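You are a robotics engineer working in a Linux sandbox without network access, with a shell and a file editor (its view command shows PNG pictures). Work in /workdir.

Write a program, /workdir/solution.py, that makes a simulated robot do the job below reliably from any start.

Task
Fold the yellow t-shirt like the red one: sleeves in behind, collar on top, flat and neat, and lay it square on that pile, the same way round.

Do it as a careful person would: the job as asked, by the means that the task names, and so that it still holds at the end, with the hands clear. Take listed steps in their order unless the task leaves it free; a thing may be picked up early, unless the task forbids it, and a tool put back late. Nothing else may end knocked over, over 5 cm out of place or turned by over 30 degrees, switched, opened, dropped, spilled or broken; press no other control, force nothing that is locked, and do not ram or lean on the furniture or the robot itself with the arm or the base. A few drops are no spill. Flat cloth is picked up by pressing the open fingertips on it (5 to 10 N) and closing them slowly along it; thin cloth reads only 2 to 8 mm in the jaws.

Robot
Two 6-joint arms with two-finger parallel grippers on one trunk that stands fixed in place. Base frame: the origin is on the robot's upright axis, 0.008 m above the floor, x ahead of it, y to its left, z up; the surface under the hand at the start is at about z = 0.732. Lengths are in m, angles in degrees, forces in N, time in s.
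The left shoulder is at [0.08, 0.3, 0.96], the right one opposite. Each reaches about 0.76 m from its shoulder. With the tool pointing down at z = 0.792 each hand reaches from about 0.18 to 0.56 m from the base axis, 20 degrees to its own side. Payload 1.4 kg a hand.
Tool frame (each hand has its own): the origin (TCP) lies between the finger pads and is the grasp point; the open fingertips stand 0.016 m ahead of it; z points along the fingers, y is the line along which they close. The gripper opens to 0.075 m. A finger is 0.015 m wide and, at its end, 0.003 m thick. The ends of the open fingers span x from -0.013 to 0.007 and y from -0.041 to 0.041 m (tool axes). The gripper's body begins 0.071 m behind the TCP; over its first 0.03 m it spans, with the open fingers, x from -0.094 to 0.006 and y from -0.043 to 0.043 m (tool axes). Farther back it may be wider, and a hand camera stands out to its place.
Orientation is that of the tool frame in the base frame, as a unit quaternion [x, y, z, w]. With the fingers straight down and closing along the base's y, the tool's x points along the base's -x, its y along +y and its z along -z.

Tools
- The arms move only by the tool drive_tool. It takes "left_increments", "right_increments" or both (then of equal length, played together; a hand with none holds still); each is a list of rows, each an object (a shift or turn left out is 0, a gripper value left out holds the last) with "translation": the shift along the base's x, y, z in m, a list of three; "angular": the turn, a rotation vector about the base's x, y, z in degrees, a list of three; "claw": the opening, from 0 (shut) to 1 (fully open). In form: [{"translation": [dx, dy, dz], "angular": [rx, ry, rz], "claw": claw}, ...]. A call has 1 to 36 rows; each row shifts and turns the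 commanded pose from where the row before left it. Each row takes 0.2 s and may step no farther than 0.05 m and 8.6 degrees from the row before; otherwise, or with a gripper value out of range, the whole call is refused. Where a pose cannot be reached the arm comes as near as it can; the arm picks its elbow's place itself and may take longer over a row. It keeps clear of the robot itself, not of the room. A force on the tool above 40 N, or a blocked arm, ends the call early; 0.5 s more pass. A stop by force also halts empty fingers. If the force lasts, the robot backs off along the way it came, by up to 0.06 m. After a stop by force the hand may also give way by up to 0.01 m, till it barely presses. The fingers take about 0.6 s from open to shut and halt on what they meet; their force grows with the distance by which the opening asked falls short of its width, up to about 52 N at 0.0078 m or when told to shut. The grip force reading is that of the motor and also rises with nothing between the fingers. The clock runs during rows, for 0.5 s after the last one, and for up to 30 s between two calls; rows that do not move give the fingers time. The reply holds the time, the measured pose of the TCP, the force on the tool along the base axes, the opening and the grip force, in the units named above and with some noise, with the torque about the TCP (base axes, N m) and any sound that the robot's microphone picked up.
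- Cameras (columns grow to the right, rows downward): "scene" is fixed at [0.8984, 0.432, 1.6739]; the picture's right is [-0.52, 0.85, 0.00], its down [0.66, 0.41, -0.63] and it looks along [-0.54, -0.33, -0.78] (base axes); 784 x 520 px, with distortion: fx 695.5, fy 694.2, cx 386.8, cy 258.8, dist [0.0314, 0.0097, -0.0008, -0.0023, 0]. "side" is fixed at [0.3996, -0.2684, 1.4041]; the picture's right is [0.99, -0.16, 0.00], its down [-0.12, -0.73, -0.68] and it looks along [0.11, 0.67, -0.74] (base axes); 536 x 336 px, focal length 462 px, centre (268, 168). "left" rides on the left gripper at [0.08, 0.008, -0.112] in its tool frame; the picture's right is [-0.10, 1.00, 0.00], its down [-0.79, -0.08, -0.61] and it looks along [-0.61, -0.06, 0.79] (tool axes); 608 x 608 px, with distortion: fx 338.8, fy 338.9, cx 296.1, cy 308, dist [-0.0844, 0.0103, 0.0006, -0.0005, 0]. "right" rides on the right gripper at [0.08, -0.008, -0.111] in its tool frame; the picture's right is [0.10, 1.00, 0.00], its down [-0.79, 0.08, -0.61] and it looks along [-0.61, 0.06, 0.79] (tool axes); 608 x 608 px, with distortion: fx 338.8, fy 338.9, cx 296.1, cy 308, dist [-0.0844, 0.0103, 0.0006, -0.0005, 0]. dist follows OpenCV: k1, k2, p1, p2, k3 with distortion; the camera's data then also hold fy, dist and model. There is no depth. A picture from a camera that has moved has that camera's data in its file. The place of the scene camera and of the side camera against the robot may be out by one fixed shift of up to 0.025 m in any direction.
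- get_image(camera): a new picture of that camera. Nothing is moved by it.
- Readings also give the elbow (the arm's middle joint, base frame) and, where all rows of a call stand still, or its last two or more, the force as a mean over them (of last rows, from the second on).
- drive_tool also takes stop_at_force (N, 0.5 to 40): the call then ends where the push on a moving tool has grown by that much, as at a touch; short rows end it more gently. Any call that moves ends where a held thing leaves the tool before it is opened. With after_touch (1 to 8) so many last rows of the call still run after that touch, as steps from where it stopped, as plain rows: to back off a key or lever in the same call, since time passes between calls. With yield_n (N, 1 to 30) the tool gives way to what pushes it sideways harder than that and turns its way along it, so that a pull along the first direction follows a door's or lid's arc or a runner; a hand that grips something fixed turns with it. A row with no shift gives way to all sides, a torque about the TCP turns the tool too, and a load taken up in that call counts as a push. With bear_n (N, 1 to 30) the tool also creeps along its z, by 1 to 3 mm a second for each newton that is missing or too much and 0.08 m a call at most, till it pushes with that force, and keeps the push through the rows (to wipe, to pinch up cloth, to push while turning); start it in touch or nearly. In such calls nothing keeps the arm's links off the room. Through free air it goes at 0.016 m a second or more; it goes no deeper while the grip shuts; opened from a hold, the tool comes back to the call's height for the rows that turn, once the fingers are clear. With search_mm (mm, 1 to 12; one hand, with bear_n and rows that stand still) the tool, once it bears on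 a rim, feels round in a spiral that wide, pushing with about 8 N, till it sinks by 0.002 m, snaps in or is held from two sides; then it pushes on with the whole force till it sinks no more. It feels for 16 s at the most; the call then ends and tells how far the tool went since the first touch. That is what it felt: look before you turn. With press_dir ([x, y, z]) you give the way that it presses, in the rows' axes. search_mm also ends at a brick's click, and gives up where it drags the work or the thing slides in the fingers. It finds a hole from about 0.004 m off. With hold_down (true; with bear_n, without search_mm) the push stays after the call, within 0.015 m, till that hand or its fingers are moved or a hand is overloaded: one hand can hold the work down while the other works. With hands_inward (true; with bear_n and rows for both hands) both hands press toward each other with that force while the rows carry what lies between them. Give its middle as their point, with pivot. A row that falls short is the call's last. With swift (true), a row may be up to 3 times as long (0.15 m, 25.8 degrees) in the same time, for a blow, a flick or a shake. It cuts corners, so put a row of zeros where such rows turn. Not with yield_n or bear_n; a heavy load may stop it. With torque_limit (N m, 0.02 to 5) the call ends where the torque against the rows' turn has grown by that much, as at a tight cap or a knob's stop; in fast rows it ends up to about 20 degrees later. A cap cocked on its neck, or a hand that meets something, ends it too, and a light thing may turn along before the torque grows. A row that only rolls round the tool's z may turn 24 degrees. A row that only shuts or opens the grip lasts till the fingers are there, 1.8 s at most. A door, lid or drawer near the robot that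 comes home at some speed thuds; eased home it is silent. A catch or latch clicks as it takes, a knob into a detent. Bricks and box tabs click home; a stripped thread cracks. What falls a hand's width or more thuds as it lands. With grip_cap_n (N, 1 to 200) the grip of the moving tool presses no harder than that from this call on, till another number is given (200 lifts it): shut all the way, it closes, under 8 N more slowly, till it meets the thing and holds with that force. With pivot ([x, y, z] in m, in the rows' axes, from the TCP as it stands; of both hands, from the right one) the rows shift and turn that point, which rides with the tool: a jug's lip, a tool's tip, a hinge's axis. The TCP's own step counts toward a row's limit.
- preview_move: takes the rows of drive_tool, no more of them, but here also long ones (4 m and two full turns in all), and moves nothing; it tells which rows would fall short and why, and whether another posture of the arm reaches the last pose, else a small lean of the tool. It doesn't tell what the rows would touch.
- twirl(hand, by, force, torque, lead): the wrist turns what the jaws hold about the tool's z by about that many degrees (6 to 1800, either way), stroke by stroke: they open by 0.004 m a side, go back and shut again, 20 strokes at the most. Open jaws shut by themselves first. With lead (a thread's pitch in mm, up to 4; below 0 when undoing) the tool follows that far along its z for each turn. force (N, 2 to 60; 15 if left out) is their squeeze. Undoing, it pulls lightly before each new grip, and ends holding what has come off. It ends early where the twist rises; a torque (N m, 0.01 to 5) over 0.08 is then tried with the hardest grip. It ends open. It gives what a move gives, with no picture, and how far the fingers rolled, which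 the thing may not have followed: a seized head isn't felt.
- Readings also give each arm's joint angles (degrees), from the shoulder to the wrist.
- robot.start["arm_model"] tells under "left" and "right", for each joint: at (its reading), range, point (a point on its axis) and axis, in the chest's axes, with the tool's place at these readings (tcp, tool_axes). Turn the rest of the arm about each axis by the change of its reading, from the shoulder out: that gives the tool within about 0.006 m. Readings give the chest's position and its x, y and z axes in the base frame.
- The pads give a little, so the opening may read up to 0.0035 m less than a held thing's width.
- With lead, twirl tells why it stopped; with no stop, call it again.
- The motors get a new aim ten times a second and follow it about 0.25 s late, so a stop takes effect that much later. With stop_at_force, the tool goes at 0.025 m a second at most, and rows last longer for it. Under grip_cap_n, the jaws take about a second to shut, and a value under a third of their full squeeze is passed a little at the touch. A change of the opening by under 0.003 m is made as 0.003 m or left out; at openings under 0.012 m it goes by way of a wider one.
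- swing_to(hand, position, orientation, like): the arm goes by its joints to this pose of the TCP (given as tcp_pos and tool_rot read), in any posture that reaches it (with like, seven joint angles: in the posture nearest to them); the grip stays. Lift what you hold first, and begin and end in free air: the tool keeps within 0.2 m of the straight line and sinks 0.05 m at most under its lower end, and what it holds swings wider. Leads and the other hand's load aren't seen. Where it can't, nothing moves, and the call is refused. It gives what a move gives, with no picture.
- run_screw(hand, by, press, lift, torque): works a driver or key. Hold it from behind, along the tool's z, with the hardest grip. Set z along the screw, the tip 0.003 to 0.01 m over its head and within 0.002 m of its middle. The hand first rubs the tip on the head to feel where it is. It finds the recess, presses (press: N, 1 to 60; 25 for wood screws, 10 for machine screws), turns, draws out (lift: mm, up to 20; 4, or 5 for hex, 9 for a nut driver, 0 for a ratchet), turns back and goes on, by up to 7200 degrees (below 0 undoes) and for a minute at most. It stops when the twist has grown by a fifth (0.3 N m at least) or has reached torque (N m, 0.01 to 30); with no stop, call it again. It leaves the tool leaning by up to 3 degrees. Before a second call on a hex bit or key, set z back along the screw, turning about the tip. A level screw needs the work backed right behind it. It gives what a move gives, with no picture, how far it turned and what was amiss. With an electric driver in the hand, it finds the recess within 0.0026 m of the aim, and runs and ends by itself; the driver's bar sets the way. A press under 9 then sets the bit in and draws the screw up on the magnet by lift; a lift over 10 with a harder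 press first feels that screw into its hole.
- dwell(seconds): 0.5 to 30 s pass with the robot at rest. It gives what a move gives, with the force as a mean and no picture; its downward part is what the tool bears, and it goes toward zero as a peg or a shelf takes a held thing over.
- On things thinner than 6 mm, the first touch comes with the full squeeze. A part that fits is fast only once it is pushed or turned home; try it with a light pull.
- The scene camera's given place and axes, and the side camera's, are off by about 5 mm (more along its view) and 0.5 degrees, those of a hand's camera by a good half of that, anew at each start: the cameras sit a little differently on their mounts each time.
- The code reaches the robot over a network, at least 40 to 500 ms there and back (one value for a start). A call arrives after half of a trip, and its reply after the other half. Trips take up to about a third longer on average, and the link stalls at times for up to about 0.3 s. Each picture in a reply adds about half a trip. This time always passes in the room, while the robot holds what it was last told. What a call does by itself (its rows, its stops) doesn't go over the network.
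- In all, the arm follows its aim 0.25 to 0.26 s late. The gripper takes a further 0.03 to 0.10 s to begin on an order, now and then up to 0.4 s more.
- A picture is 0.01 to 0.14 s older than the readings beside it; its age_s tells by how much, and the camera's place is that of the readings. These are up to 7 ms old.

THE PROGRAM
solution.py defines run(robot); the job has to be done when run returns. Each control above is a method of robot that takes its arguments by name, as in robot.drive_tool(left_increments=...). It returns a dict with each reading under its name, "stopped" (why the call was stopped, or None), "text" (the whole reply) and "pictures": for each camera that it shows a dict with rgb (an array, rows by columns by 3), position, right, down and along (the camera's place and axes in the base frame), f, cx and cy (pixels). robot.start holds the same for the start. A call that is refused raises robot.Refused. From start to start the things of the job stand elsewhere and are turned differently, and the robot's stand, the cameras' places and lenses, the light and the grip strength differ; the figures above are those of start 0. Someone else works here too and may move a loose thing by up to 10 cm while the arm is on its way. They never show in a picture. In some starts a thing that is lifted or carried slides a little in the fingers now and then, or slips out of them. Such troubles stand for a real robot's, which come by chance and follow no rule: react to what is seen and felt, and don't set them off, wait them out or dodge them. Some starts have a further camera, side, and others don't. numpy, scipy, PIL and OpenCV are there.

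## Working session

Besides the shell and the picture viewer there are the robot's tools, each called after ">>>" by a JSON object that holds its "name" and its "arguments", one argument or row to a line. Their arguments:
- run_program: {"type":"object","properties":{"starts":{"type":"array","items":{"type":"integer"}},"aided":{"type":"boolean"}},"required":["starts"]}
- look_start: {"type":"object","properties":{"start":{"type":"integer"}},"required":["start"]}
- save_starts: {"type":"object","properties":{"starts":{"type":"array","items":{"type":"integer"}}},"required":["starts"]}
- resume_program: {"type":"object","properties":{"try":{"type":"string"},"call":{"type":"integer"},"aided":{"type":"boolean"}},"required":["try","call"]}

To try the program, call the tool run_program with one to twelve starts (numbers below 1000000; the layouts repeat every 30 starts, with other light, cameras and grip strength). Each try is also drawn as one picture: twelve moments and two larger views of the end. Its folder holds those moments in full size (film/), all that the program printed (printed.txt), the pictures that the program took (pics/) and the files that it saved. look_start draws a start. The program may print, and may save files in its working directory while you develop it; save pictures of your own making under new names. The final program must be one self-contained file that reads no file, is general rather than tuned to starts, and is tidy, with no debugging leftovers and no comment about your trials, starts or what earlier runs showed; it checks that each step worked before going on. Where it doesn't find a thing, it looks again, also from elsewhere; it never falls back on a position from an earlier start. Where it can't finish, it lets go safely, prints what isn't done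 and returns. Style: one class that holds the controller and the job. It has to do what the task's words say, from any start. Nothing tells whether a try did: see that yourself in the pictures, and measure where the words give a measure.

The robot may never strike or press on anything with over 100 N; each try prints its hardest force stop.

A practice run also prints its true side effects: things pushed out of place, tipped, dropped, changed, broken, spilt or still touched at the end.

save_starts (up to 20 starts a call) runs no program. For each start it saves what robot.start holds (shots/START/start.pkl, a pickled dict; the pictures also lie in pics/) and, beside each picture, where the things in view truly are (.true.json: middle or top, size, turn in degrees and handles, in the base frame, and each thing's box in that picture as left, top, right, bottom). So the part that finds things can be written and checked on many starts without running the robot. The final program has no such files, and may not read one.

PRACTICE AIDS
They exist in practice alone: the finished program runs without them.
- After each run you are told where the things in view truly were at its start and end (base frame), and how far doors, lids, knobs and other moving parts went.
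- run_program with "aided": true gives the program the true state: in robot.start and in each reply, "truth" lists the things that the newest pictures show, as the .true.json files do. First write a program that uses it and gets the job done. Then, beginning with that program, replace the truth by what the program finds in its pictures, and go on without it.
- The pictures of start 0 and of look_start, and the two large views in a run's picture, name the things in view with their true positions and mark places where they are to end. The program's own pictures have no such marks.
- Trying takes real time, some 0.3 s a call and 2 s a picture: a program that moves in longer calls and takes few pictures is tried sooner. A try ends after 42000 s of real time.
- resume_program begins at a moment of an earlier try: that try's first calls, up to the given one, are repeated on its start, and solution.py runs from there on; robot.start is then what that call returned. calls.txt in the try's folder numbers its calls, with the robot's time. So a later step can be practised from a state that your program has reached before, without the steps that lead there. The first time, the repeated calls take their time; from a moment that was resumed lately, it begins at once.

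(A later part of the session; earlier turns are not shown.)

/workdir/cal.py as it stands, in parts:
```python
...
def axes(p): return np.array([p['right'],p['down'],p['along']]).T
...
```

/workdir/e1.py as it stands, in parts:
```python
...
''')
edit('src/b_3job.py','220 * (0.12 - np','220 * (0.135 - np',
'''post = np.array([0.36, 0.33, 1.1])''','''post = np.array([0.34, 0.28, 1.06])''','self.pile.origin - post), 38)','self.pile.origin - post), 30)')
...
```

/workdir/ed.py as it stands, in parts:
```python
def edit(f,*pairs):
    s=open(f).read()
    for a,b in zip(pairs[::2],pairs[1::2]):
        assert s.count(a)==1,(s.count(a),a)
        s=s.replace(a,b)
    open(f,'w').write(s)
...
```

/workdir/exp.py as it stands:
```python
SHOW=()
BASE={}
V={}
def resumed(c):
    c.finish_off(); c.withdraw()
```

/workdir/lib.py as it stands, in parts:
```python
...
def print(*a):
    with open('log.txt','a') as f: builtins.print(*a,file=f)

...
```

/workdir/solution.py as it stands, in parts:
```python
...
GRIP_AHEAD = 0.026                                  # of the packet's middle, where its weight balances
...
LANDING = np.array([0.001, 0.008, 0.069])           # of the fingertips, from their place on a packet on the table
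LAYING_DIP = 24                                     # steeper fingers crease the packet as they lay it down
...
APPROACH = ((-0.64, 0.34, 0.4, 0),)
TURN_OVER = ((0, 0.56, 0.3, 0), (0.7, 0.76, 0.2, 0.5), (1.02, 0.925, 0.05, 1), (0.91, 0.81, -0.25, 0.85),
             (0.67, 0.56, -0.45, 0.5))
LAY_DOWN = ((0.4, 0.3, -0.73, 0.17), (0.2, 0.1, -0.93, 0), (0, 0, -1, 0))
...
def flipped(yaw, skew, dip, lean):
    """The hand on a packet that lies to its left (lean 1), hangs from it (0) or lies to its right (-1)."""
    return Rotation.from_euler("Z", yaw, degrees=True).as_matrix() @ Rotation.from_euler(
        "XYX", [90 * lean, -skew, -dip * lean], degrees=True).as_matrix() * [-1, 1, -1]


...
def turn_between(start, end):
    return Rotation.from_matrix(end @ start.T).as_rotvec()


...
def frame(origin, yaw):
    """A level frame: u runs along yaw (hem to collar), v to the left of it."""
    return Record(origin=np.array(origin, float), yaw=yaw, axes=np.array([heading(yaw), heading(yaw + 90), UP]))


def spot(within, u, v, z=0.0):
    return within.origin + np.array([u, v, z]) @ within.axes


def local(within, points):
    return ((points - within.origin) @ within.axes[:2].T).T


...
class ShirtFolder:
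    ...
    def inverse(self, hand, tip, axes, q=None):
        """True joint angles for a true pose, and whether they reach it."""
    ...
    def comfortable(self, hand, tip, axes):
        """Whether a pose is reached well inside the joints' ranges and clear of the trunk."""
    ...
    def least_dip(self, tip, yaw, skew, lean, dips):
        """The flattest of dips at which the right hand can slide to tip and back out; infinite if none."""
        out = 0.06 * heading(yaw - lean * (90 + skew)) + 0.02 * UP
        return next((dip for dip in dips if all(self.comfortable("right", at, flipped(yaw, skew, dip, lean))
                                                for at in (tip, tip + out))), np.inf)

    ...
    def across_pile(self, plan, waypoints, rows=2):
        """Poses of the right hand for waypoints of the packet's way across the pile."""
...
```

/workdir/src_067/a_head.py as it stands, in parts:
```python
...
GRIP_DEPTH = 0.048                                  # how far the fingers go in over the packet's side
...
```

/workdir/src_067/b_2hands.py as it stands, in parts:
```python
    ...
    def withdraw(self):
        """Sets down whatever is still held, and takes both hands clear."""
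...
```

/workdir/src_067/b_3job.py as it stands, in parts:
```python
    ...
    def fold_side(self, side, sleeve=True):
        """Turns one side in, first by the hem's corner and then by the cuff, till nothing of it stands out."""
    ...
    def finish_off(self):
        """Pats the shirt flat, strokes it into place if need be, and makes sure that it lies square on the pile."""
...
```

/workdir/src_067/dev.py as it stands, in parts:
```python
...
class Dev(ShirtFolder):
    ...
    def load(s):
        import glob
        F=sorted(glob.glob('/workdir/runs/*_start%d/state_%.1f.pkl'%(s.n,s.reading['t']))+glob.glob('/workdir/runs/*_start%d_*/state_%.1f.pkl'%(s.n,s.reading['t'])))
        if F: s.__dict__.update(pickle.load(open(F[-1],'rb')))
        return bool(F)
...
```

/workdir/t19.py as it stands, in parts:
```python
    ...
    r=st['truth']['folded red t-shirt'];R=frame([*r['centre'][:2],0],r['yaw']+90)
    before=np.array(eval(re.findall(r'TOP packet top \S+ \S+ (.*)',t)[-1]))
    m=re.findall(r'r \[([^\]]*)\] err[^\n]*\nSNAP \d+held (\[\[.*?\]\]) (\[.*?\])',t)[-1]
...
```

>>> {"name": "run_program", "arguments": {
  "starts": [3000,3001,3002,3003,3004,3005,3006,3007,3008,3009,3025,3026],
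  "aided": false
}}

```text
start 3000: the program ran to its end; ended at 278 s after 134 calls; force stops 0; side effects: none; picture: runs/067_start3000/film.png
truly, at the start (base frame, m): yellow t-shirt middle [0.478, 0.166, 0.737], its own corners (two of the hem, then the upper outer ends) [[0.268, 0.023, 0.737], [0.278, 0.324, 0.738], [0.587, 0.393, 0.738], [0.571, -0.067, 0.738]], the middle of its top edge [0.658, 0.161, 0.737], 100% lying open; folded red t-shirt middle [0.531, -0.301, 0.766], turned -64.0 degrees; folded white t-shirt middle [0.532, -0.291, 0.745], turned -66.0 degrees
truly, at the end (base frame, m): yellow t-shirt middle [0.527, -0.304, 0.788], its own corners (two of the hem, then the upper outer ends) [[0.597, -0.249, 0.787], [0.613, -0.316, 0.777], [0.525, -0.263, 0.785], [0.572, -0.336, 0.794]], the middle of its top edge [0.612, -0.25, 0.779], 27% lying open; folded red t-shirt middle [0.531, -0.301, 0.766], turned -64.0 degrees; folded white t-shirt middle [0.532, -0.291, 0.745], turned -66.0 degrees

start 3001: the program ran to its end; ended at 270 s after 143 calls; force stops 0; side effects: none; picture: runs/067_start3001/film.png
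truly, at the start (base frame, m): yellow t-shirt middle [0.441, 0.044, 0.743], its own corners (two of the hem, then the upper outer ends) [[0.246, -0.119, 0.742], [0.228, 0.182, 0.743], [0.529, 0.279, 0.744], [0.556, -0.18, 0.744]], the middle of its top edge [0.621, 0.054, 0.742], 100% lying open; folded red t-shirt middle [0.324, -0.447, 0.771], turned -92.0 degrees; folded white t-shirt middle [0.329, -0.442, 0.751], turned -94.0 degrees
truly, at the end (base frame, m): yellow t-shirt middle [0.318, -0.449, 0.793], its own corners (two of the hem, then the upper outer ends) [[0.408, -0.437, 0.788], [0.385, -0.486, 0.783], [0.341, -0.403, 0.79], [0.344, -0.496, 0.801]], the middle of its top edge [0.417, -0.449, 0.783], 28% lying open; folded red t-shirt middle [0.324, -0.447, 0.771], turned -92.0 degrees; folded white t-shirt middle [0.329, -0.442, 0.751], turned -94.0 degrees

start 3002: the program ran to its end; ended at 279 s after 154 calls; force stops 0; side effects: none; picture: runs/067_start3002/film.png
truly, at the start (base frame, m): yellow t-shirt middle [0.448, 0.079, 0.736], its own corners (two of the hem, then the upper outer ends) [[0.253, -0.084, 0.735], [0.234, 0.217, 0.736], [0.535, 0.315, 0.736], [0.563, -0.145, 0.736]], the middle of its top edge [0.628, 0.09, 0.735], 100% lying open; folded red t-shirt middle [0.545, -0.316, 0.764], turned -116.0 degrees; folded white t-shirt middle [0.546, -0.311, 0.743], turned -119.0 degrees
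truly, at the end (base frame, m): yellow t-shirt middle [0.536, -0.317, 0.787], its own corners (two of the hem, then the upper outer ends) [[0.623, -0.337, 0.781], [0.598, -0.395, 0.776], [0.572, -0.287, 0.783], [0.53, -0.353, 0.794]], the middle of its top edge [0.623, -0.366, 0.776], 27% lying open; folded red t-shirt middle [0.545, -0.316, 0.764], turned -116.0 degrees; folded white t-shirt middle [0.546, -0.311, 0.743], turned -119.0 degrees

start 3003: the program ran to its end; ended at 279 s after 143 calls; force stops 0; side effects: none; picture: runs/067_start3003/film.png
truly, at the start (base frame, m): yellow t-shirt middle [0.438, 0.042, 0.752], its own corners (two of the hem, then the upper outer ends) [[0.209, -0.067, 0.751], [0.265, 0.229, 0.752], [0.581, 0.25, 0.752], [0.495, -0.203, 0.752]], the middle of its top edge [0.616, 0.009, 0.751], 100% lying open; folded red t-shirt middle [0.35, -0.381, 0.78], turned -87.0 degrees; folded white t-shirt middle [0.355, -0.373, 0.759], turned -90.0 degrees
truly, at the end (base frame, m): yellow t-shirt middle [0.347, -0.38, 0.802], its own corners (two of the hem, then the upper outer ends) [[0.441, -0.34, 0.795], [0.424, -0.398, 0.791], [0.372, -0.342, 0.799], [0.363, -0.427, 0.811]], the middle of its top edge [0.441, -0.374, 0.792], 28% lying open; folded red t-shirt middle [0.35, -0.381, 0.78], turned -87.0 degrees; folded white t-shirt middle [0.355, -0.373, 0.759], turned -90.0 degrees

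start 3004: the program ran to its end; ended at 295 s after 143 calls; force stops 0; side effects: none; picture: runs/067_start3004/film.png
truly, at the start (base frame, m): yellow t-shirt middle [0.422, 0.039, 0.738], its own corners (two of the hem, then the upper outer ends) [[0.243, -0.141, 0.737], [0.197, 0.157, 0.738], [0.487, 0.282, 0.739], [0.558, -0.173, 0.739]], the middle of its top edge [0.6, 0.067, 0.737], 100% lying open; folded red t-shirt middle [0.391, -0.372, 0.766], turned -114.0 degrees; folded white t-shirt middle [0.392, -0.368, 0.745], turned -117.0 degrees
truly, at the end (base frame, m): yellow t-shirt middle [0.378, -0.369, 0.79], its own corners (two of the hem, then the upper outer ends) [[0.479, -0.385, 0.783], [0.431, -0.455, 0.782], [0.402, -0.372, 0.781], [0.381, -0.412, 0.806]], the middle of its top edge [0.465, -0.412, 0.788], 26% lying open; folded red t-shirt middle [0.391, -0.372, 0.766], turned -114.0 degrees; folded white t-shirt middle [0.392, -0.368, 0.745], turned -117.0 degrees

start 3005: the program ran to its end; ended at 256 s after 143 calls; force stops 0; side effects: none; picture: runs/067_start3005/film.png
truly, at the start (base frame, m): yellow t-shirt middle [0.411, 0.12, 0.741], its own corners (two of the hem, then the upper outer ends) [[0.239, -0.067, 0.74], [0.182, 0.229, 0.741], [0.467, 0.365, 0.742], [0.554, -0.087, 0.741]], the middle of its top edge [0.588, 0.154, 0.74], 100% lying open; folded red t-shirt middle [0.386, -0.381, 0.769], turned -58.0 degrees; folded white t-shirt middle [0.386, -0.374, 0.748], turned -61.0 degrees
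truly, at the end (base frame, m): yellow t-shirt middle [0.379, -0.38, 0.791], its own corners (two of the hem, then the upper outer ends) [[0.441, -0.306, 0.786], [0.405, -0.368, 0.781], [0.376, -0.339, 0.788], [0.422, -0.405, 0.796]], the middle of its top edge [0.464, -0.322, 0.781], 29% lying open; folded red t-shirt middle [0.385, -0.381, 0.769], turned -58.0 degrees; folded white t-shirt middle [0.386, -0.374, 0.748], turned -61.0 degrees

start 3006: the program ran to its end; ended at 265 s after 134 calls; force stops 0; side effects: none; picture: runs/067_start3006/film.png
truly, at the start (base frame, m): yellow t-shirt middle [0.469, -0.093, 0.743], its own corners (two of the hem, then the upper outer ends) [[0.236, -0.195, 0.743], [0.303, 0.099, 0.743], [0.619, 0.109, 0.744], [0.517, -0.34, 0.744]], the middle of its top edge [0.645, -0.133, 0.743], 100% lying open; folded red t-shirt middle [0.344, -0.508, 0.771], turned -122.0 degrees; folded white t-shirt middle [0.346, -0.507, 0.751], turned -124.0 degrees
truly, at the end (base frame, m): yellow t-shirt middle [0.334, -0.505, 0.793], its own corners (two of the hem, then the upper outer ends) [[0.413, -0.528, 0.79], [0.364, -0.61, 0.783], [0.37, -0.481, 0.791], [0.339, -0.554, 0.801]], the middle of its top edge [0.424, -0.555, 0.783], 28% lying open; folded red t-shirt middle [0.344, -0.508, 0.771], turned -122.0 degrees; folded white t-shirt middle [0.346, -0.507, 0.751], turned -124.0 degrees

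start 3007: the program ran to its end; ended at 333 s after 156 calls; force stops 0; side effects: none; picture: runs/067_start3007/film.png
truly, at the start (base frame, m): yellow t-shirt middle [0.487, 0.092, 0.734], its own corners (two of the hem, then the upper outer ends) [[0.252, -0.005, 0.733], [0.325, 0.287, 0.734], [0.641, 0.29, 0.734], [0.529, -0.156, 0.734]], the middle of its top edge [0.662, 0.048, 0.733], 100% lying open; folded red t-shirt middle [0.506, -0.295, 0.762], turned -48.0 degrees; folded white t-shirt middle [0.505, -0.292, 0.741], turned -51.0 degrees
truly, at the end (base frame, m): yellow t-shirt middle [0.489, -0.297, 0.782], its own corners (two of the hem, then the upper outer ends) [[0.515, -0.214, 0.781], [0.603, -0.286, 0.786], [0.507, -0.269, 0.777], [0.533, -0.308, 0.79]], the middle of its top edge [0.565, -0.232, 0.777], 30% lying open; folded red t-shirt middle [0.506, -0.295, 0.762], turned -49.0 degrees; folded white t-shirt middle [0.505, -0.292, 0.741], turned -51.0 degrees

start 3008: the program ran to its end; ended at 313 s after 154 calls; force stops 0; side effects: none; picture: runs/067_start3008/film.png
truly, at the start (base frame, m): yellow t-shirt middle [0.432, -0.118, 0.747], its own corners (two of the hem, then the upper outer ends) [[0.189, -0.195, 0.747], [0.286, 0.091, 0.748], [0.601, 0.068, 0.748], [0.454, -0.368, 0.748]], the middle of its top edge [0.602, -0.175, 0.747], 100% lying open; folded red t-shirt middle [0.431, -0.512, 0.776], turned -61.0 degrees; folded white t-shirt middle [0.43, -0.509, 0.755], turned -63.0 degrees
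truly, at the end (base frame, m): yellow t-shirt middle [0.428, -0.519, 0.796], its own corners (two of the hem, then the upper outer ends) [[0.488, -0.445, 0.79], [0.519, -0.529, 0.798], [0.444, -0.501, 0.791], [0.459, -0.54, 0.798]], the middle of its top edge [0.513, -0.471, 0.787], 30% lying open; folded red t-shirt middle [0.426, -0.508, 0.776], turned -64.0 degrees; folded white t-shirt middle [0.427, -0.503, 0.755], turned -67.0 degrees

start 3009: the program ran to its end; ended at 263 s after 143 calls; force stops 0; side effects: none; picture: runs/067_start3009/film.png
truly, at the start (base frame, m): yellow t-shirt middle [0.411, 0.087, 0.751], its own corners (two of the hem, then the upper outer ends) [[0.181, -0.022, 0.75], [0.239, 0.274, 0.751], [0.554, 0.293, 0.751], [0.466, -0.159, 0.751]], the middle of its top edge [0.588, 0.052, 0.75], 100% lying open; folded red t-shirt middle [0.404, -0.373, 0.779], turned -91.0 degrees; folded white t-shirt middle [0.41, -0.368, 0.758], turned -94.0 degrees
truly, at the end (base frame, m): yellow t-shirt middle [0.397, -0.374, 0.8], its own corners (two of the hem, then the upper outer ends) [[0.488, -0.351, 0.796], [0.465, -0.411, 0.79], [0.414, -0.334, 0.798], [0.423, -0.416, 0.807]], the middle of its top edge [0.498, -0.37, 0.791], 28% lying open; folded red t-shirt middle [0.404, -0.373, 0.779], turned -91.0 degrees; folded white t-shirt middle [0.41, -0.368, 0.758], turned -94.0 degrees

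start 3025: the program ran to its end; ended at 289 s after 154 calls; force stops 0; side effects: none; picture: runs/067_start3025/film.png
truly, at the start (base frame, m): yellow t-shirt middle [0.625, -0.015, 0.738], its own corners (two of the hem, then the upper outer ends) [[0.371, -0.016, 0.737], [0.548, 0.227, 0.738], [0.842, 0.111, 0.738], [0.571, -0.261, 0.738]], the middle of its top edge [0.77, -0.121, 0.737], 100% lying open; folded red t-shirt middle [0.282, -0.273, 0.766], turned -134.0 degrees; folded white t-shirt middle [0.291, -0.273, 0.745], turned -137.0 degrees
truly, at the end (base frame, m): yellow t-shirt middle [0.277, -0.263, 0.786], its own corners (two of the hem, then the upper outer ends) [[0.364, -0.302, 0.783], [0.232, -0.362, 0.738], [0.319, -0.246, 0.785], [0.268, -0.303, 0.785]], the middle of its top edge [0.349, -0.331, 0.778], 29% lying open; folded red t-shirt middle [0.282, -0.27, 0.766], turned -134.0 degrees; folded white t-shirt middle [0.29, -0.272, 0.745], turned -137.0 degrees; lint roller middle [0.403, -0.639, 0.761], turned -138.0 degrees

start 3026: the program ran to its end; ended at 258 s after 154 calls; force stops 0; side effects: none; picture: runs/067_start3026/film.png
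truly, at the start (base frame, m): yellow t-shirt middle [0.41, 0.099, 0.745], its own corners (two of the hem, then the upper outer ends) [[0.22, -0.07, 0.745], [0.192, 0.23, 0.746], [0.49, 0.337, 0.746], [0.532, -0.121, 0.746]], the middle of its top edge [0.589, 0.115, 0.745], 100% lying open; folded red t-shirt middle [0.315, -0.316, 0.774], turned -64.0 degrees; folded white t-shirt middle [0.317, -0.308, 0.753], turned -66.0 degrees
truly, at the end (base frame, m): yellow t-shirt middle [0.318, -0.331, 0.79], its own corners (two of the hem, then the upper outer ends) [[0.386, -0.272, 0.789], [0.38, -0.306, 0.785], [0.346, -0.384, 0.795], [0.339, -0.336, 0.797]], the middle of its top edge [0.404, -0.276, 0.785], 33% lying open; folded red t-shirt middle [0.315, -0.316, 0.774], turned -64.0 degrees; folded white t-shirt middle [0.317, -0.308, 0.753], turned -66.0 degrees
Not done: the shirt doesn't lie neatly folded on the pile (the shirt on the pile hasn't the size of the others).
```

```bash
cd /workdir && python3 ev.py 067
```

```text
3000 off [ 2 -1] yaw 2 size [194 171] edges [-3  1 -3 -2] worst size/edge [9 3] 
3001 off [ 3 -1] yaw 0 size [194 172] edges [-6  1 -3 -5] worst size/edge [8 6] 
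3002 off [ 1 -4] yaw -2 size [194 175] edges [-2 -3  2 -5] worst size/edge [5 5] 
3003 off [7 3] yaw 0 size [187 185] edges [-13   1   0   6] worst size/edge [12 13] 
3004 off [-8  8] yaw 1 size [195 171] edges [  5  -9 -12   3] worst size/edge [ 9 12] 
3005 off [5 4] yaw 1 size [197 182] edges [-6  4 -3  5] worst size/edge [2 6] 
3006 off [ 1 -4] yaw 2 size [199 182] edges [ 0  3  5 -1] worst size/edge [2 5] 
3007 off [-8  7] yaw 4 size [197 201] edges [11 -5 -1 18] worst size/edge [21 18] 
3008 off [ 0 -4] yaw -3 size [193 187] edges [-3  0  9 -1] worst size/edge [7 9] 
3009 off [2 0] yaw 2 size [198 177] edges [-3  3  1 -1] worst size/edge [3 3] 
3025 off [1 0] yaw -2 size [202 195] edges [-1  1  8 10] worst size/edge [15 10] 
3026 off [  7 -19] yaw -0 size [191 205] edges [-11   3  31  -6] worst size/edge [25 31] Not done: the shirt doesn't lie neatly folded on the pile (the shirt on the pile hasn't the size of the others).
```

View /workdir/pics/m.png

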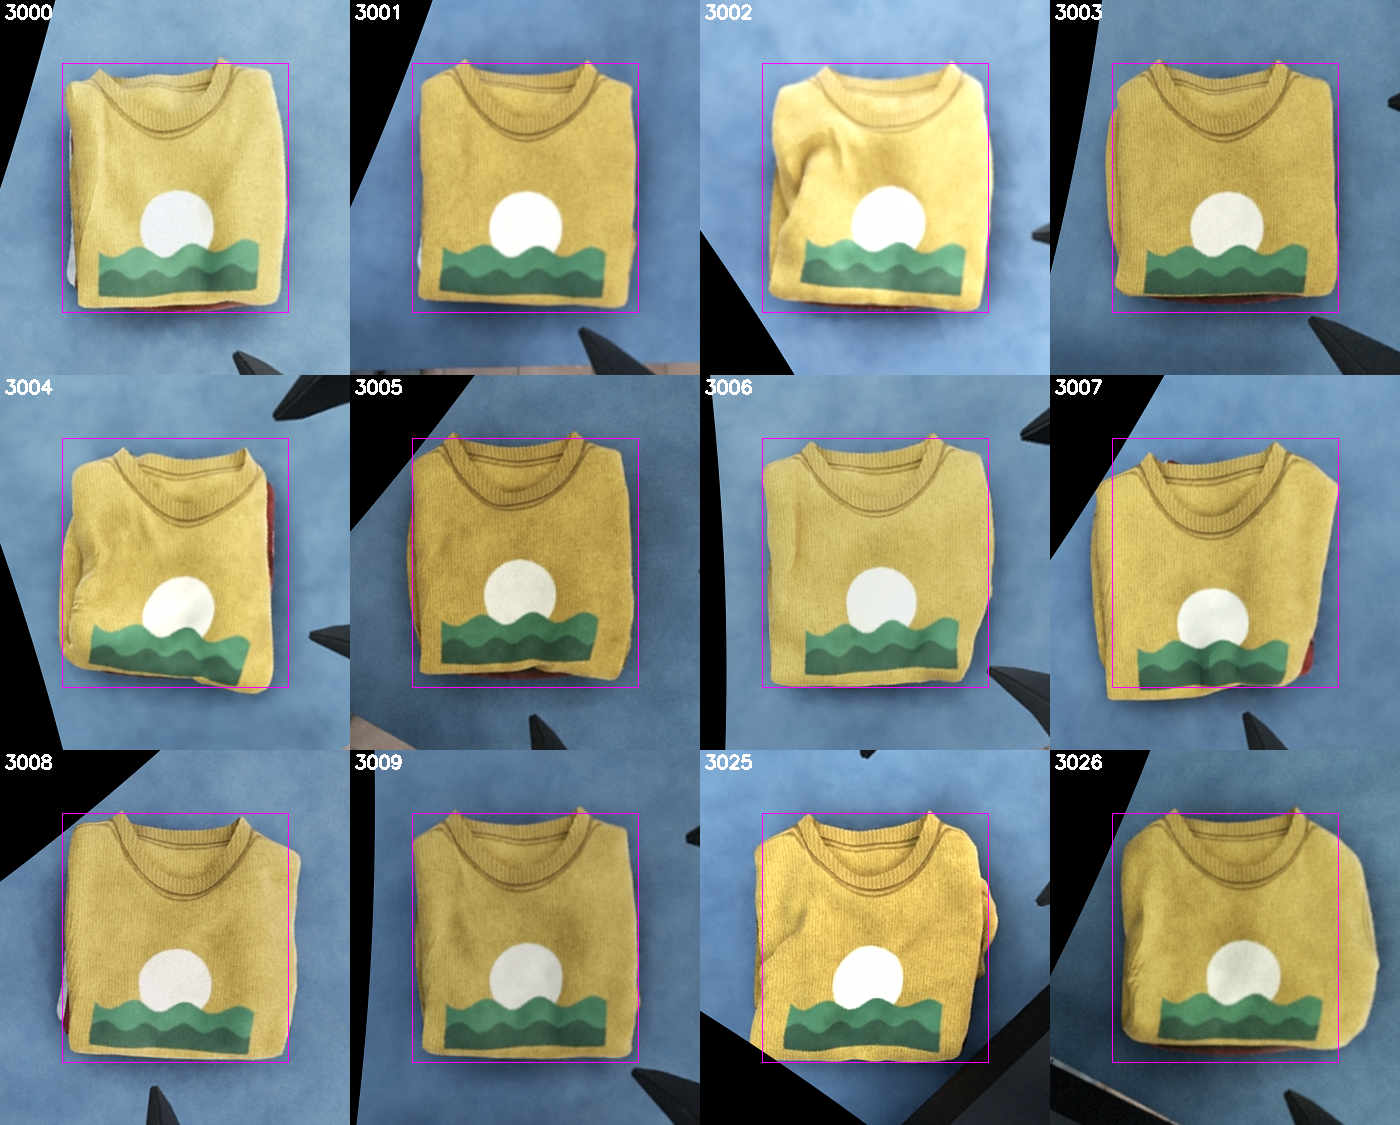

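```bash
cd /workdir && cat > lean.py <<'E'
import pickle,sys,glob
from solution import *
np.set_printoptions(suppress=True,precision=3,linewidth=200)
c=ShirtFolder.__new__(ShirtFolder); c.__dict__.update(pickle.load(open('runs/056_start116/state_172.6.pkl','rb')))
def show(x,y,yaw,skew,dip):
    c.pile=frame([x,y,c.table],yaw); c.pile.size=np.array([.187,.174])
    plan=Record(skew=skew,out=0.042,hang=0.132,landing=spot(c.pile,*LANDING+[GRIP_AHEAD,0.042,0]),last_dip=dip)
    W=APPROACH+TURN_OVER+LAY_DOWN
    print('pile',x,y,yaw,'skew',skew,'least',c.least_dip(plan.landing,yaw,skew,-1,range(20,80,4)))
    for w,g in zip(W,c.across_pile(plan,W)):
        want=flipped(yaw+w[3]*(32-.35*skew),skew,min(dip,LAYING_DIP),w[2])
        dev=np.degrees(c.pile.axes@turn_between(want,g.axes)).round()
        print('  ',w,'dev',dev,c.comfortable('right',g.tip,g.axes),'uv',local(c.pile,g.tip),'q',np.degrees(c.inverse('right',g.tip,g.axes)[0]).round())
if __name__=='__main__':
    print(np.degrees(c.arms['right'].range).round().T)
    for s in (20,5,-10): show(.315,-.316,26,s,44)
    show(.271,-.335,-5,5,44);show(.268,-.369,3,5,44)
E
python3 lean.py; grep -h CARRY runs/064_start100[28]/log.txt runs/065_start1016/log.txt
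```

```text
[[-148.  -88.    2.  -88.    2. -118.]
 [ 173.  118.  175.   88.  178.  118.]]
pile 0.315 -0.316 26 skew 20 least 44
   (-0.64, 0.34, 0.4, 0) dev [0. 0. 0.] True uv [0.022 0.133] q [  6.  -5. 142.  32.  60.  -9.]
   (0, 0.56, 0.3, 0) dev [0. 0. 0.] True uv [0.019 0.05 ] q [ -8.  -2. 129.  46.  63. -26.]
   (0.7, 0.76, 0.2, 0.5) dev [0. 0. 0.] True uv [ 0.016 -0.053] q [-21.  10. 108.  62.  66. -55.]
   (1.02, 0.925, 0.05, 1) dev [0. 0. 0.] True uv [ 0.014 -0.107] q [-25.  12.  99.  66.  70. -74.]
   (0.91, 0.81, -0.25, 0.85) dev [0. 0. 0.] True uv [ 0.016 -0.089] q [-17.  -8. 127.  38.  79. -67.]
   (0.67, 0.56, -0.45, 0.5) dev [0. 0. 0.] True uv [ 0.019 -0.049] q [  0. -17. 147.  16.  99. -50.]
   (0.4, 0.3, -0.73, 0.17) dev [0. 0. 0.] True uv [ 0.023 -0.006] q [ 27.  -3. 157.  -3. 133. -29.]
   (0.2, 0.1, -0.93, 0) dev [3. 7. 0.] True uv [0.026 0.024] q [ 40.  19. 145.  10. 146. -11.]
   (0, 0, -1, 0) dev [ 6. 19.  0.] True uv [0.027 0.05 ] q [ 45.  30. 134.  28. 144.  -4.]
pile 0.315 -0.316 26 skew 5 least 44
   (-0.64, 0.34, 0.4, 0) dev [0. 0. 0.] True uv [0.022 0.133] q [ 10.   9. 127.  47.  63. -15.]
   (0, 0.56, 0.3, 0) dev [0. 0. 0.] True uv [0.019 0.05 ] q [ -3.  10. 116.  59.  70. -28.]
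   (0.7, 0.76, 0.2, 0.5) dev [0. 0. 0.] True uv [ 0.016 -0.056] q [-14.  19.  97.  72.  78. -54.]
   (1.02, 0.925, 0.05, 1) dev [0. 0. 0.] True uv [ 0.014 -0.112] q [-17.  17.  94.  71.  84. -73.]
   (0.91, 0.81, -0.25, 0.85) dev [0. 0. 0.] True uv [ 0.016 -0.093] q [ -9.  -2. 120.  44.  93. -63.]
   (0.67, 0.56, -0.45, 0.5) dev [0. 0. 0.] True uv [ 0.019 -0.052] q [  6.  -6. 137.  27. 111. -41.]
   (0.4, 0.3, -0.73, 0.17) dev [0. 0. 0.] True uv [ 0.023 -0.007] q [ 28.   9. 142.  19. 137. -12.]
   (0.2, 0.1, -0.93, 0) dev [2. 4. 0.] True uv [0.026 0.024] q [ 38.  30. 130.  35. 148.  14.]
   (0, 0, -1, 0) dev [ 5. 15. -0.] True uv [0.027 0.05 ] q [ 43.  42. 118.  51. 145.  19.]
pile 0.315 -0.316 26 skew -10 least 32
   (-0.64, 0.34, 0.4, 0) dev [0. 0. 0.] True uv [0.022 0.133] q [ 13.  22. 113.  62.  67. -20.]
   (0, 0.56, 0.3, 0) dev [0. 0. 0.] True uv [0.019 0.05 ] q [  2.  22. 104.  72.  76. -29.]
   (0.7, 0.76, 0.2, 0.5) dev [0. 0. 0.] True uv [ 0.016 -0.059] q [ -7.  27.  88.  81.  90. -53.]
   (1.02, 0.925, 0.05, 1) dev [0. 0. 0.] True uv [ 0.014 -0.116] q [-10.  21.  91.  75.  98. -71.]
   (0.91, 0.81, -0.25, 0.85) dev [0. 0. 0.] True uv [ 0.016 -0.098] q [ -3.   6. 114.  50. 107. -58.]
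   (0.67, 0.56, -0.45, 0.5) dev [0. 0. 0.] True uv [ 0.019 -0.055] q [ 10.   7. 126.  39. 120. -32.]
   (0.4, 0.3, -0.73, 0.17) dev [0. 0. 0.] True uv [ 0.023 -0.008] q [ 26.  21. 125.  41. 138.   5.]
   (0.2, 0.1, -0.93, 0) dev [0. 0. 0.] True uv [0.026 0.024] q [ 35.  40. 115.  57. 146.  35.]
   (0, 0, -1, 0) dev [0. 0. 0.] True uv [0.027 0.05 ] q [ 41.  49. 109.  66. 146.  49.]
pile 0.271 -0.335 -5 skew 5 least 28
   (-0.64, 0.34, 0.4, 0) dev [0. 0. 0.] True uv [0.022 0.133] q [  1.   2. 134.  35.  65.  10.]
   (0, 0.56, 0.3, 0) dev [0. 0. 0.] True uv [0.019 0.05 ] q [-13.  -1. 128.  51.  70.  -6.]
   (0.7, 0.76, 0.2, 0.5) dev [0. 0. 0.] True uv [ 0.016 -0.056] q [-29.   5. 114.  66.  77. -38.]
   (1.02, 0.925, 0.05, 1) dev [0. 0. 0.] True uv [ 0.014 -0.112] q [-33.   2. 111.  67.  84. -58.]
   (0.91, 0.81, -0.25, 0.85) dev [0. 0. 0.] True uv [ 0.016 -0.093] q [-20. -13. 130.  48.  99. -43.]
   (0.67, 0.56, -0.45, 0.5) dev [0. 0. 0.] True uv [ 0.019 -0.052] q [  0.  -8. 138.  39. 118. -15.]
   (0.4, 0.3, -0.73, 0.17) dev [0. 0. 0.] True uv [ 0.023 -0.007] q [ 20.  18. 130.  47. 137.  22.]
   (0.2, 0.1, -0.93, 0) dev [0. 0. 0.] True uv [0.026 0.024] q [ 28.  42. 114.  65. 141.  48.]
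   (0, 0, -1, 0) dev [0. 0. 0.] True uv [0.027 0.05 ] q [ 32.  52. 104.  74. 140.  57.]
pile 0.268 -0.369 3 skew 5 least 36
   (-0.64, 0.34, 0.4, 0) dev [0. 0. 0.] True uv [0.022 0.133] q [ -5.   2. 134.  42.  63.  -6.]
   (0, 0.56, 0.3, 0) dev [0. 0. 0.] True uv [0.019 0.05 ] q [-19.   2. 125.  56.  70. -21.]
   (0.7, 0.76, 0.2, 0.5) dev [0. 0. 0.] True uv [ 0.016 -0.056] q [-32.  10. 108.  69.  78. -50.]
   (1.02, 0.925, 0.05, 1) dev [0. 0. 0.] True uv [ 0.014 -0.112] q [-36.   8. 104.  69.  84. -69.]
   (0.91, 0.81, -0.25, 0.85) dev [0. 0. 0.] True uv [ 0.016 -0.093] q [-27. -10. 128.  46.  95. -57.]
   (0.67, 0.56, -0.45, 0.5) dev [0. 0. 0.] True uv [ 0.019 -0.052] q [ -8. -12. 141.  31. 114. -32.]
   (0.4, 0.3, -0.73, 0.17) dev [0. 0. 0.] True uv [ 0.023 -0.007] q [ 15.   9. 141.  31. 138.   4.]
   (0.2, 0.1, -0.93, 0) dev [1. 4. 0.] True uv [0.026 0.024] q [ 25.  34. 126.  49. 145.  31.]
   (0, 0, -1, 0) dev [1. 8. 0.] True uv [0.027 0.05 ] q [ 30.  45. 117.  61. 144.  40.]
CARRY 20 28 28
CARRY 20 28 20
CARRY 15 28 48
```

```bash
cd /workdir && ls runs/067_start3026/pics/*right.png | tail -7; python3 - <<'E'
import cv2,glob,numpy as np
rows=[]
for n in (3026,3025):
    F=sorted(glob.glob(f'runs/067_start{n}/pics/*right.png'))[-5:]
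    rows.append(np.hstack([cv2.imread(f)[20:400,110:490] for f in F]))
cv2.imwrite('pics/m.png',np.vstack(rows))
E
```

```text
runs/067_start3026/pics/142_right.png
runs/067_start3026/pics/148_right.png
runs/067_start3026/pics/156_right.png
runs/067_start3026/pics/159_right.png
runs/067_start3026/pics/162_right.png
runs/067_start3026/pics/173_right.png
runs/067_start3026/pics/182_right.png
```

View /workdir/pics/m.png

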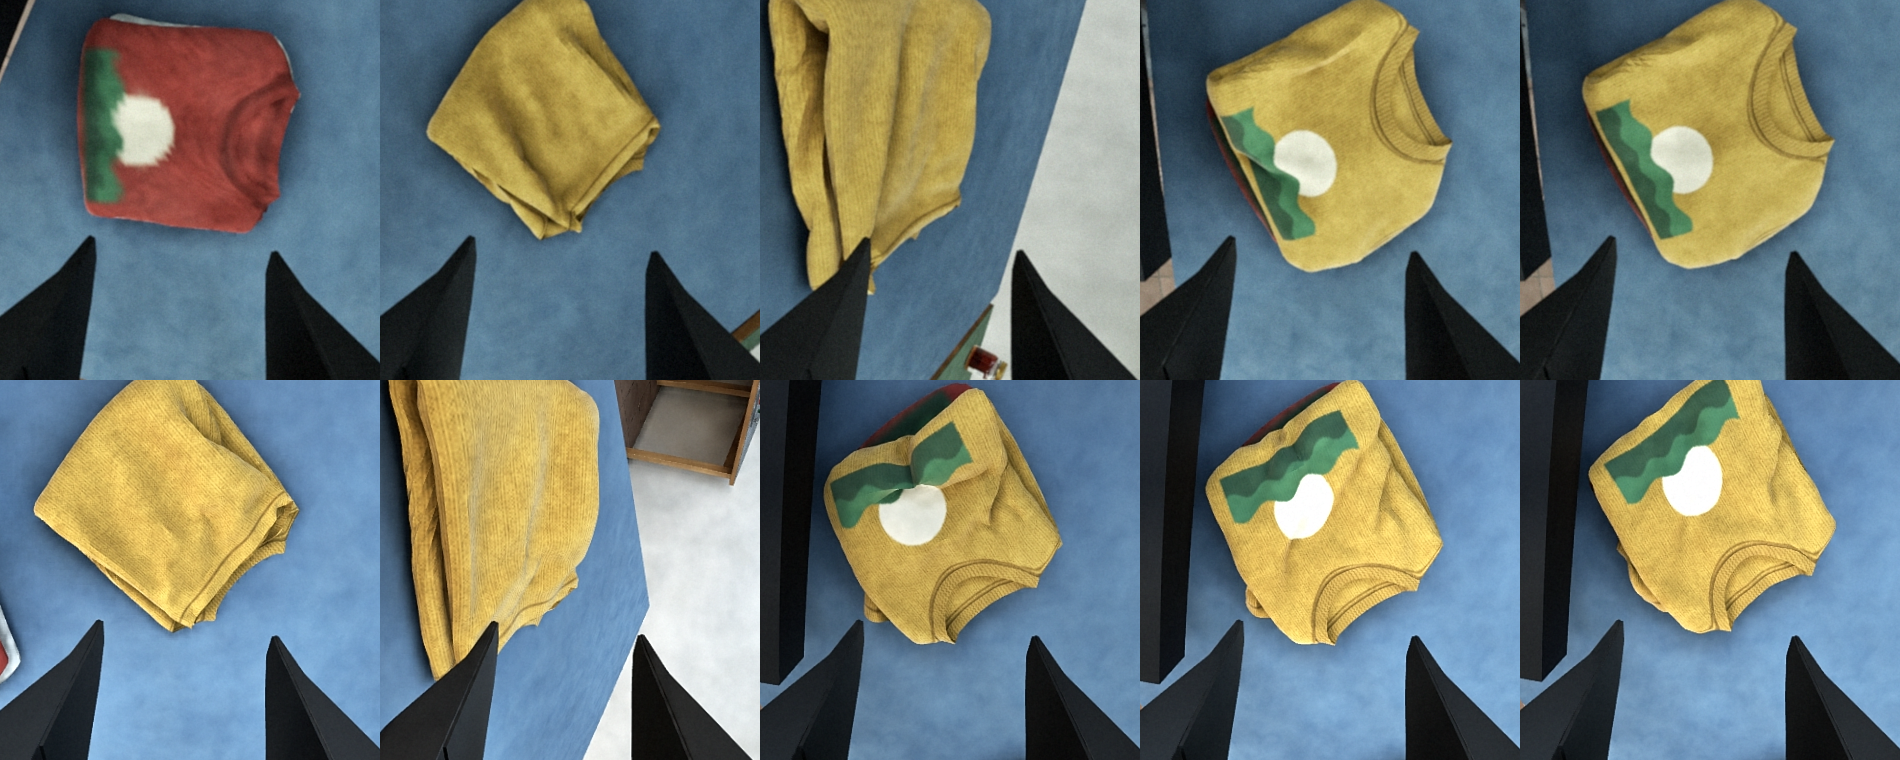

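```bash
cd /workdir && cat > cuff.py <<'E'
import pickle,sys,glob,re,ast
from solution import *
mm=lambda a:(1000*np.array(a)).round().astype(int)
rows=[]
for p in sys.argv[1:]:
  for d in sorted(glob.glob(f'runs/{p}_*')):
    L=[l.strip() for l in open(d+'/log.txt')]
    try:
        S=pickle.load(open(sorted(glob.glob(d+'/state*.pkl'),key=lambda f:float(f.split('_')[-1][:-4]))[-1],'rb'))
        tp=[l for l in L if l.startswith('TOP packet')][-1]; C=np.array(ast.literal_eval(tp[tp.index('[['):]))
        neck=np.array(re.findall(r'-?\d+',[l for l in L if l.startswith('NECK')][-1]),float)/1000
        pk=np.array(re.findall(r'-?[\d.]+',[l for l in L if l.startswith('PACKET')][-1]),float)
        te=[l for l in L if l.startswith('TOP end')][1]; E=np.array(ast.literal_eval(te[te.index('[['):]))
    except IndexError: print(d,'-'); continue
    R=frame([0,0,0],pk[2]).axes[:2,:2]; C=(C-C[4])@R.T+neck
    E=local(S['pile'],S['shirt'].origin+E@S['shirt'].axes[:2]).T
    end=[l for l in L if l.startswith('END')]; gaps=[l[4:] for l in L if l.startswith('GAP')]
    slip=mm(np.linalg.norm(C[2]-C[3])-(E[2]-E[3])[1])
    rows.append((slip,d[-4:],'cuff',mm(C[2]),'from side',mm(C[2,1]+pk[1]/2000),'hemL',mm(C[1]),[l for l in L if l.startswith('CARRY')][-1][6:],[l for l in L if l.startswith('HELD')][-1][5:],'slip',slip,'hem',mm(E[1]-E[4]),'w',int(pk[1]),end[1][4:end[1].rindex('[')],te.split()[3]))
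for r in (sorted(rows,key=lambda r:r[0]) if len(sys.argv)>2 else rows): print(*r[1:])
E
python3 cuff.py 064 065
```

```text
1015 cuff [ 16 -39] from side 45 hemL [84 22] 20 28 20 0.0085 18.2 slip -7 hem [-16 -50] w 169 [3 0] 0 [194 178]  0.072
1022 cuff [ 24 -35] from side 56 hemL [82 23] 50 28 20 0.0083 16.7 slip -3 hem [-16 -61] w 183 [ -1 -29] 0 [190 178]  0.071
1003 cuff [ 16 -42] from side 41 hemL [84 10] 45 28 20 0.0087 23.5 slip -2 hem [-20 -43] w 167 [  1 -20] -2 [192 170]  0.072
1012 cuff [ 24 -38] from side 53 hemL [91 29] 35 28 20 0.0082 17.7 slip -2 hem [  0 -43] w 182 [15 -9] 2 [178 185]  0.072
1000 cuff [ 21 -27] from side 64 hemL [81 34] 20 28 20 0.0085 16.4 slip -1 hem [-14 -66] w 183 [27 -1] 3 [192 185]  0.072
1006 cuff [  7 -26] from side 65 hemL [65 56] 20 28 20 0.0086 14.0 slip -1 hem [-23 -72] w 182 [15 12] 1 [195 180]  0.074
1008 cuff [  1 -42] from side 46 hemL [91 21] 20 28 20 0.0077 26.1 slip 0 hem [-27 -34] w 177 [ 12 -13] -9 [186 187]  0.070
1013 cuff [ 16 -32] from side 59 hemL [80 13] 20 28 20 0.0081 57.0 slip 0 hem [-18 -64] w 181 [-17  -2] -0 [197 184]  0.070
1018 cuff [  8 -23] from side 69 hemL [70 49] 45 28 20 0.0081 18.7 slip 0 hem [-13 -20] w 184 [6 4] 6 [189 162]  0.078
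1004 cuff [ 17 -42] from side 49 hemL [83 24] 20 28 20 0.0083 17.7 slip 1 hem [-64  -6] w 182 [0 0] 12 [202 180]  0.073
1009 cuff [ 13 -30] from side 61 hemL [76 22] 20 28 20 0.0079 16.2 slip 1 hem [-26 -45] w 182 [-2 27] -1 [198 173]  0.069
1019 cuff [  5 -48] from side 50 hemL [67 72] 40 28 20 0.0083 17.3 slip 1 hem [-53 -13] w 195 [  0 -12] 2 [200 179]  0.069
1010 cuff [ 12 -28] from side 60 hemL [78 31] 30 28 20 0.0082 19.8 slip 3 hem [ -9 -66] w 176 [ 24 -10] 10 [185 193]  0.074
1023 cuff [ 22 -35] from side 56 hemL [94 27] 20 28 20 0.0083 19.4 slip 3 hem [-10 -44] w 182 [-7 10] -7 [194 179]  0.068
1005 cuff [ 15 -30] from side 61 hemL [82 31] 40 28 20 0.0082 19.3 slip 5 hem [-24 -52] w 181 [-4  5] -9 [201 177]  0.073
1014 cuff [ 21 -34] from side 60 hemL [74 40] 40 28 20 0.0086 26.6 slip 5 hem [-21 -30] w 188 [-1 19] 4 [206 177]  0.074
1011 cuff [ 18 -29] from side 63 hemL [90 30] 20 28 20 0.0083 15.5 slip 8 hem [-22 -53] w 183 [-15  10] -6 [197 178]  0.071
1021 cuff [ 10 -37] from side 55 hemL [91 48] 20 28 20 0.0082 21.2 slip 9 hem [-14 -46] w 184 [ 1 29] -2 [194 175]  0.069
1001 cuff [ 19 -28] from side 64 hemL [79 34] -5 28 20 0.0079 24.1 slip 21 hem [-18 -60] w 183 [-17  -6] 3 [201 190]  0.069
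1016 cuff [  6 -40] from side 56 hemL [92 39] 15 28 48 0.0078 16.5 slip 21 hem [ -6 -52] w 192 [13 -3] 1 [194 196]  0.083
1002 cuff [ 16 -33] from side 61 hemL [85 42] 20 28 28 0.008 22.1 slip 24 hem [-22 -36] w 188 [-2 16] 0 [193 180]  0.075
1017 cuff [  3 -45] from side 50 hemL [84 30] 20 28 20 0.0083 15.2 slip 26 hem [-16 -65] w 190 [-2  8] -7 [200 193]  0.071
1020 cuff [  5 -30] from side 63 hemL [84 35] 20 28 20 0.0082 15.0 slip 44 hem [-18 -55] w 186 [12 15] -4 [200 172]  0.078
1007 cuff [  7 -35] from side 53 hemL [78 21] 20 28 20 0.0083 14.5 slip 90 hem [-14 -81] w 175 [  1 -30] 12 [192 188]  0.067
```

```bash
cd /workdir && for p in $(ls runs | cut -c1-3 | sort -u); do f=$(ls -d runs/${p}_* | head -1)/solution.py; n=$(ls -d runs/${p}_* | wc -l); [ -f $f ] && echo "$p n=$n $(grep -E "^GRIP_DEPTH|^GRIP_AHEAD" $f | cut -c1-19 | tr '\n' ' ') $(grep -hoE "for side in .{0,12}|fold_side\(-?1\)" $f | tr '\n' ';' | cut -c1-70) $(grep -E "^V ?=" $f | cut -c1-170)"; done 2>/dev/null | head -44
```

```text
003 n=1   
004 n=1   
005 n=3   
006 n=12   
007 n=5   
008 n=4   
009 n=12   
010 n=1   
011 n=12   V=[{},dict(t=0.6,drag=0),dict(t=0.88,hslant=0),dict(slant=0,t=0.85,hslant=40),dict(slant=12,hbite=0.012),dict(bite=0.010,drag=0,hslant=0),
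012 n=12   V=[{},dict(hem_u=0.015,cbite=0.022),dict(hem_u=0.06,cbite=0.05),dict(hem_u=0.1,groll=20),dict(slant=-15,t=1,sbite=0.022,groll=20,cbite=0.05),dict(slant=15,t=0.1,hem_u=0),
013 n=1   
014 n=12   V={0:dict(ahead=0.02),1:dict(ahead=0.04),2:dict(ahead=0.03,slant=-15,t=1),3:dict(hem_u=0.03),4:dict(ahead=0.03,height=0.6),5:dict(ahead=0.03,line=0.078),
015 n=12   V={0:dict(gu=0.02),1:dict(gu=0.03,t=1.1),2:dict(),4:dict(t=1.1,height=0.65),5:dict(deep=0.03,slant=15),6:dict(t=1.1,slant=15),8:dict(deep=0.03,gu=0.02,drop=0.03),
016 n=1   
017 n=12   V={2:dict(),4:dict(lay=MID),13:dict(lay=MID),15:dict(skewcost=1),6:dict(skewcost=1,lay=MID),12:dict(),18:dict(lay=MID),9:dict(gu=0.04),14:dict(lay=MID,gu=0.04),17:dict(de
018 n=12   V={2:dict(),13:dict(under=0.004),4:dict(),15:dict(),6:dict(),18:dict(pat=6),12:dict(pat=6),9:dict(fake=(0.06,0.04)),14:dict(fake=(-0.03,-0.07)),17:dict(pat=6),19:dict(pat
019 n=1   V={19:dict(),20:dict(prepat=8),21:dict(),22:dict(prepat=8)}
020 n=1   V={19:dict(),20:dict(prepat=8),21:dict(),22:dict(prepat=8)}
021 n=1   V={19:dict(),20:dict(prepat=8),21:dict(),22:dict(prepat=8)}
022 n=1   V={19:dict(),20:dict(prepat=8),21:dict(),22:dict(prepat=8)}
023 n=1   V={2:dict(),13:dict(lay=DROP,glide=0.008),4:dict(lay=DROP),15:dict(glide=0.008),6:dict(),18:dict(lay=DROP),12:dict(glide=0.01),9:dict(lay=DROP,glide=0.008),14:dict(),17:d
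024 n=12   V={152:dict(T,gu=0.035),182:dict(M,gu=0.035),212:dict(gu=0.05),157:dict(T,lay=DROP,gu=0.035),187:dict(M,lay=DROP),217:dict(gu=0.045),163:dict(T,lay=DROP,glide=0.008,gu=0.
025 n=1   V={25:A,26:B}
026 n=1   V={25:A,26:B}
027 n=12   V={272:T,277:T,244:T,252:T,254:T,258:T}
028 n=12 GRIP_AHEAD = 0.026  GRIP_DEPTH = 0.048   for side in (-1, 1):; V={}
029 n=1 GRIP_AHEAD = 0.026  GRIP_DEPTH = 0.048   for side in (-1, 1):; V={}
030 n=1 GRIP_AHEAD = 0.026  GRIP_DEPTH = 0.048   for side in (-1, 1):; V={}
031 n=12 GRIP_AHEAD = 0.026  GRIP_DEPTH = 0.048   for side in (-1, 1):; V={}
032 n=1 GRIP_AHEAD = 0.026  GRIP_DEPTH = 0.048   for side in (-1, 1):; V={}
033 n=12 GRIP_AHEAD = 0.026  GRIP_DEPTH = 0.048   for side in (-1, 1):; V={}
034 n=12 GRIP_AHEAD = 0.026  GRIP_DEPTH = 0.048   for side in (-1, 1):; V={}
035 n=12 GRIP_AHEAD = 0.026  GRIP_DEPTH = 0.048   for side in (-1, 1):; V={}
036 n=12 GRIP_AHEAD = 0.026  GRIP_DEPTH = 0.048   for side in (-1, 1):; V={**{n:A for n in (630,632,634,637,643,649)},**{n:B for n in (660,662,664,667,673,679)}}
037 n=12 GRIP_AHEAD = 0.026  GRIP_DEPTH = 0.048   for side in (-1, 1):; V={}
038 n=12 GRIP_AHEAD = 0.026  GRIP_DEPTH = 0.048   for side in (-1, 1):; V={}
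039 n=12 GRIP_AHEAD = 0.026  GRIP_DEPTH = 0.048   for side in (-1, 1):; 
040 n=12 GRIP_AHEAD = 0.026  GRIP_DEPTH = 0.048   for side in (-1, 1):; V={816:{'HEM_STRETCH':0},846:{'HEM_STRETCH':0},936:{'HEM_STRETCH':0.006}}
041 n=10 GRIP_AHEAD = 0.026  GRIP_DEPTH = 0.048   for side in (-1, 1):; 
048 n=6 GRIP_AHEAD = 0.026  GRIP_DEPTH = 0.048   for side in (-1, 1):;for side in (-1, 1):; V={505:{'HOW':'B'},565:{'HOW':'B'},595:{'HOW':'C'},625:{'HOW':'C'}}
049 n=9 GRIP_AHEAD = 0.026  GRIP_DEPTH = 0.048   for side in (-1, 1):;for side in (-1, 1):; V={505:B,565:B,595:B,625:C,655:C,2005:C}
056 n=12 GRIP_AHEAD = 0.026  GRIP_DEPTH = 0.048   for side in (-1, 1):;for side in (-1, 1):; V={}
057 n=1 GRIP_AHEAD = 0.026  GRIP_DEPTH = 0.048   for side in (-1, 1):;for side in (-1, 1):; V={}
058 n=1 GRIP_AHEAD = 0.026  GRIP_DEPTH = 0.048   for side in (-1, 1):;for side in (-1, 1):; V={}
```

```bash
cd /workdir && for p in 009 011 012 014 015 017 018 024 027; do f=$(ls -d runs/${p}_* | head -1)/solution.py; echo "$p $(grep -hoE "for (s|side|sg) in .{0,26}|order.{0,16}|first=.{0,5}|'first'.{0,6}" $f | sort -u | tr '\n' ';' | cut -c1-200) $(grep -hoE "deep'?[=,] ?[0-9.]+" $f | sort -u | tr '\n' ' ')"; done
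```

```text
009 for s in (1, 4));for s in (score[a - 1:a + 2, b], sc;order(second[0], *[se; 
011 for s in (1, 4));for s in (score[a - 1:a + 2, b], sc;order(second[0], *[se;order=1, mode="neares; 
012 for s in (1, 4));for s in (score[a - 1:a + 2, b], sc;order(second[0], *[se;order=1, mode="neares; 
014 for s in (1, 4));for s in (score[a - 1:a + 2, b], sc;order(second[0], *[se;order=1, mode="neares; deep=0.04 deep=0.055 deep=0.07 
015 for s in (1, 4));for s in (score[a - 1:a + 2, b], sc;order(second[0], *[se;order=1, mode="neares; deep=0.03 deep=0.045 deep=0.07 
017 first=np.ar;for s in (1, 4));for s in (score[a - 1:a + 2, b], sc;order(second[0], *[se;order=1, mode="neares; deep=0.046 deep=0.056 
018 first=np.ar;for s in (1, 4));for s in (score[a - 1:a + 2, b], sc;order(second[0], *[se;order=1, mode="neares; deep=0.046 
024 first=np.ar;for s in (1, 4));for s in (score[a - 1:a + 2, b], sc;order(second[0], *[se;order=1, mode="neares; deep=0.048 
027 first=np.ar;for s in (1, 4));for s in (score[a - 1:a + 2, b], sc;order(second[0], *[se;order=1, mode="neares; deep=0.048 
```

```bash
cd /workdir && python3 - <<'E'
from ed import *
edit('src/b_3job.py','''        for side in (-1, 1):
            self.fold_side(side)
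''','''        for side in ORDER:
            self.fold_side(side)
''')
open('exp.py','w').write('''SHOW=()
BASE=dict(ORDER=(-1,1))
A=dict(ORDER=(1,-1)); B=dict(ORDER=(1,-1),GRIP_DEPTH=0.058,GRIP_AHEAD=0.022); C=dict(GRIP_DEPTH=0.065,GRIP_AHEAD=0.02)
V={n+30*i:v for i,v in enumerate((A,B,C)) for n in (1080,1087,1097,1106)}
def resumed(c):
    c.finish_off(); c.withdraw()
''')
E
sh mk.sh
```

```text
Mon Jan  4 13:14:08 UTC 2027
```

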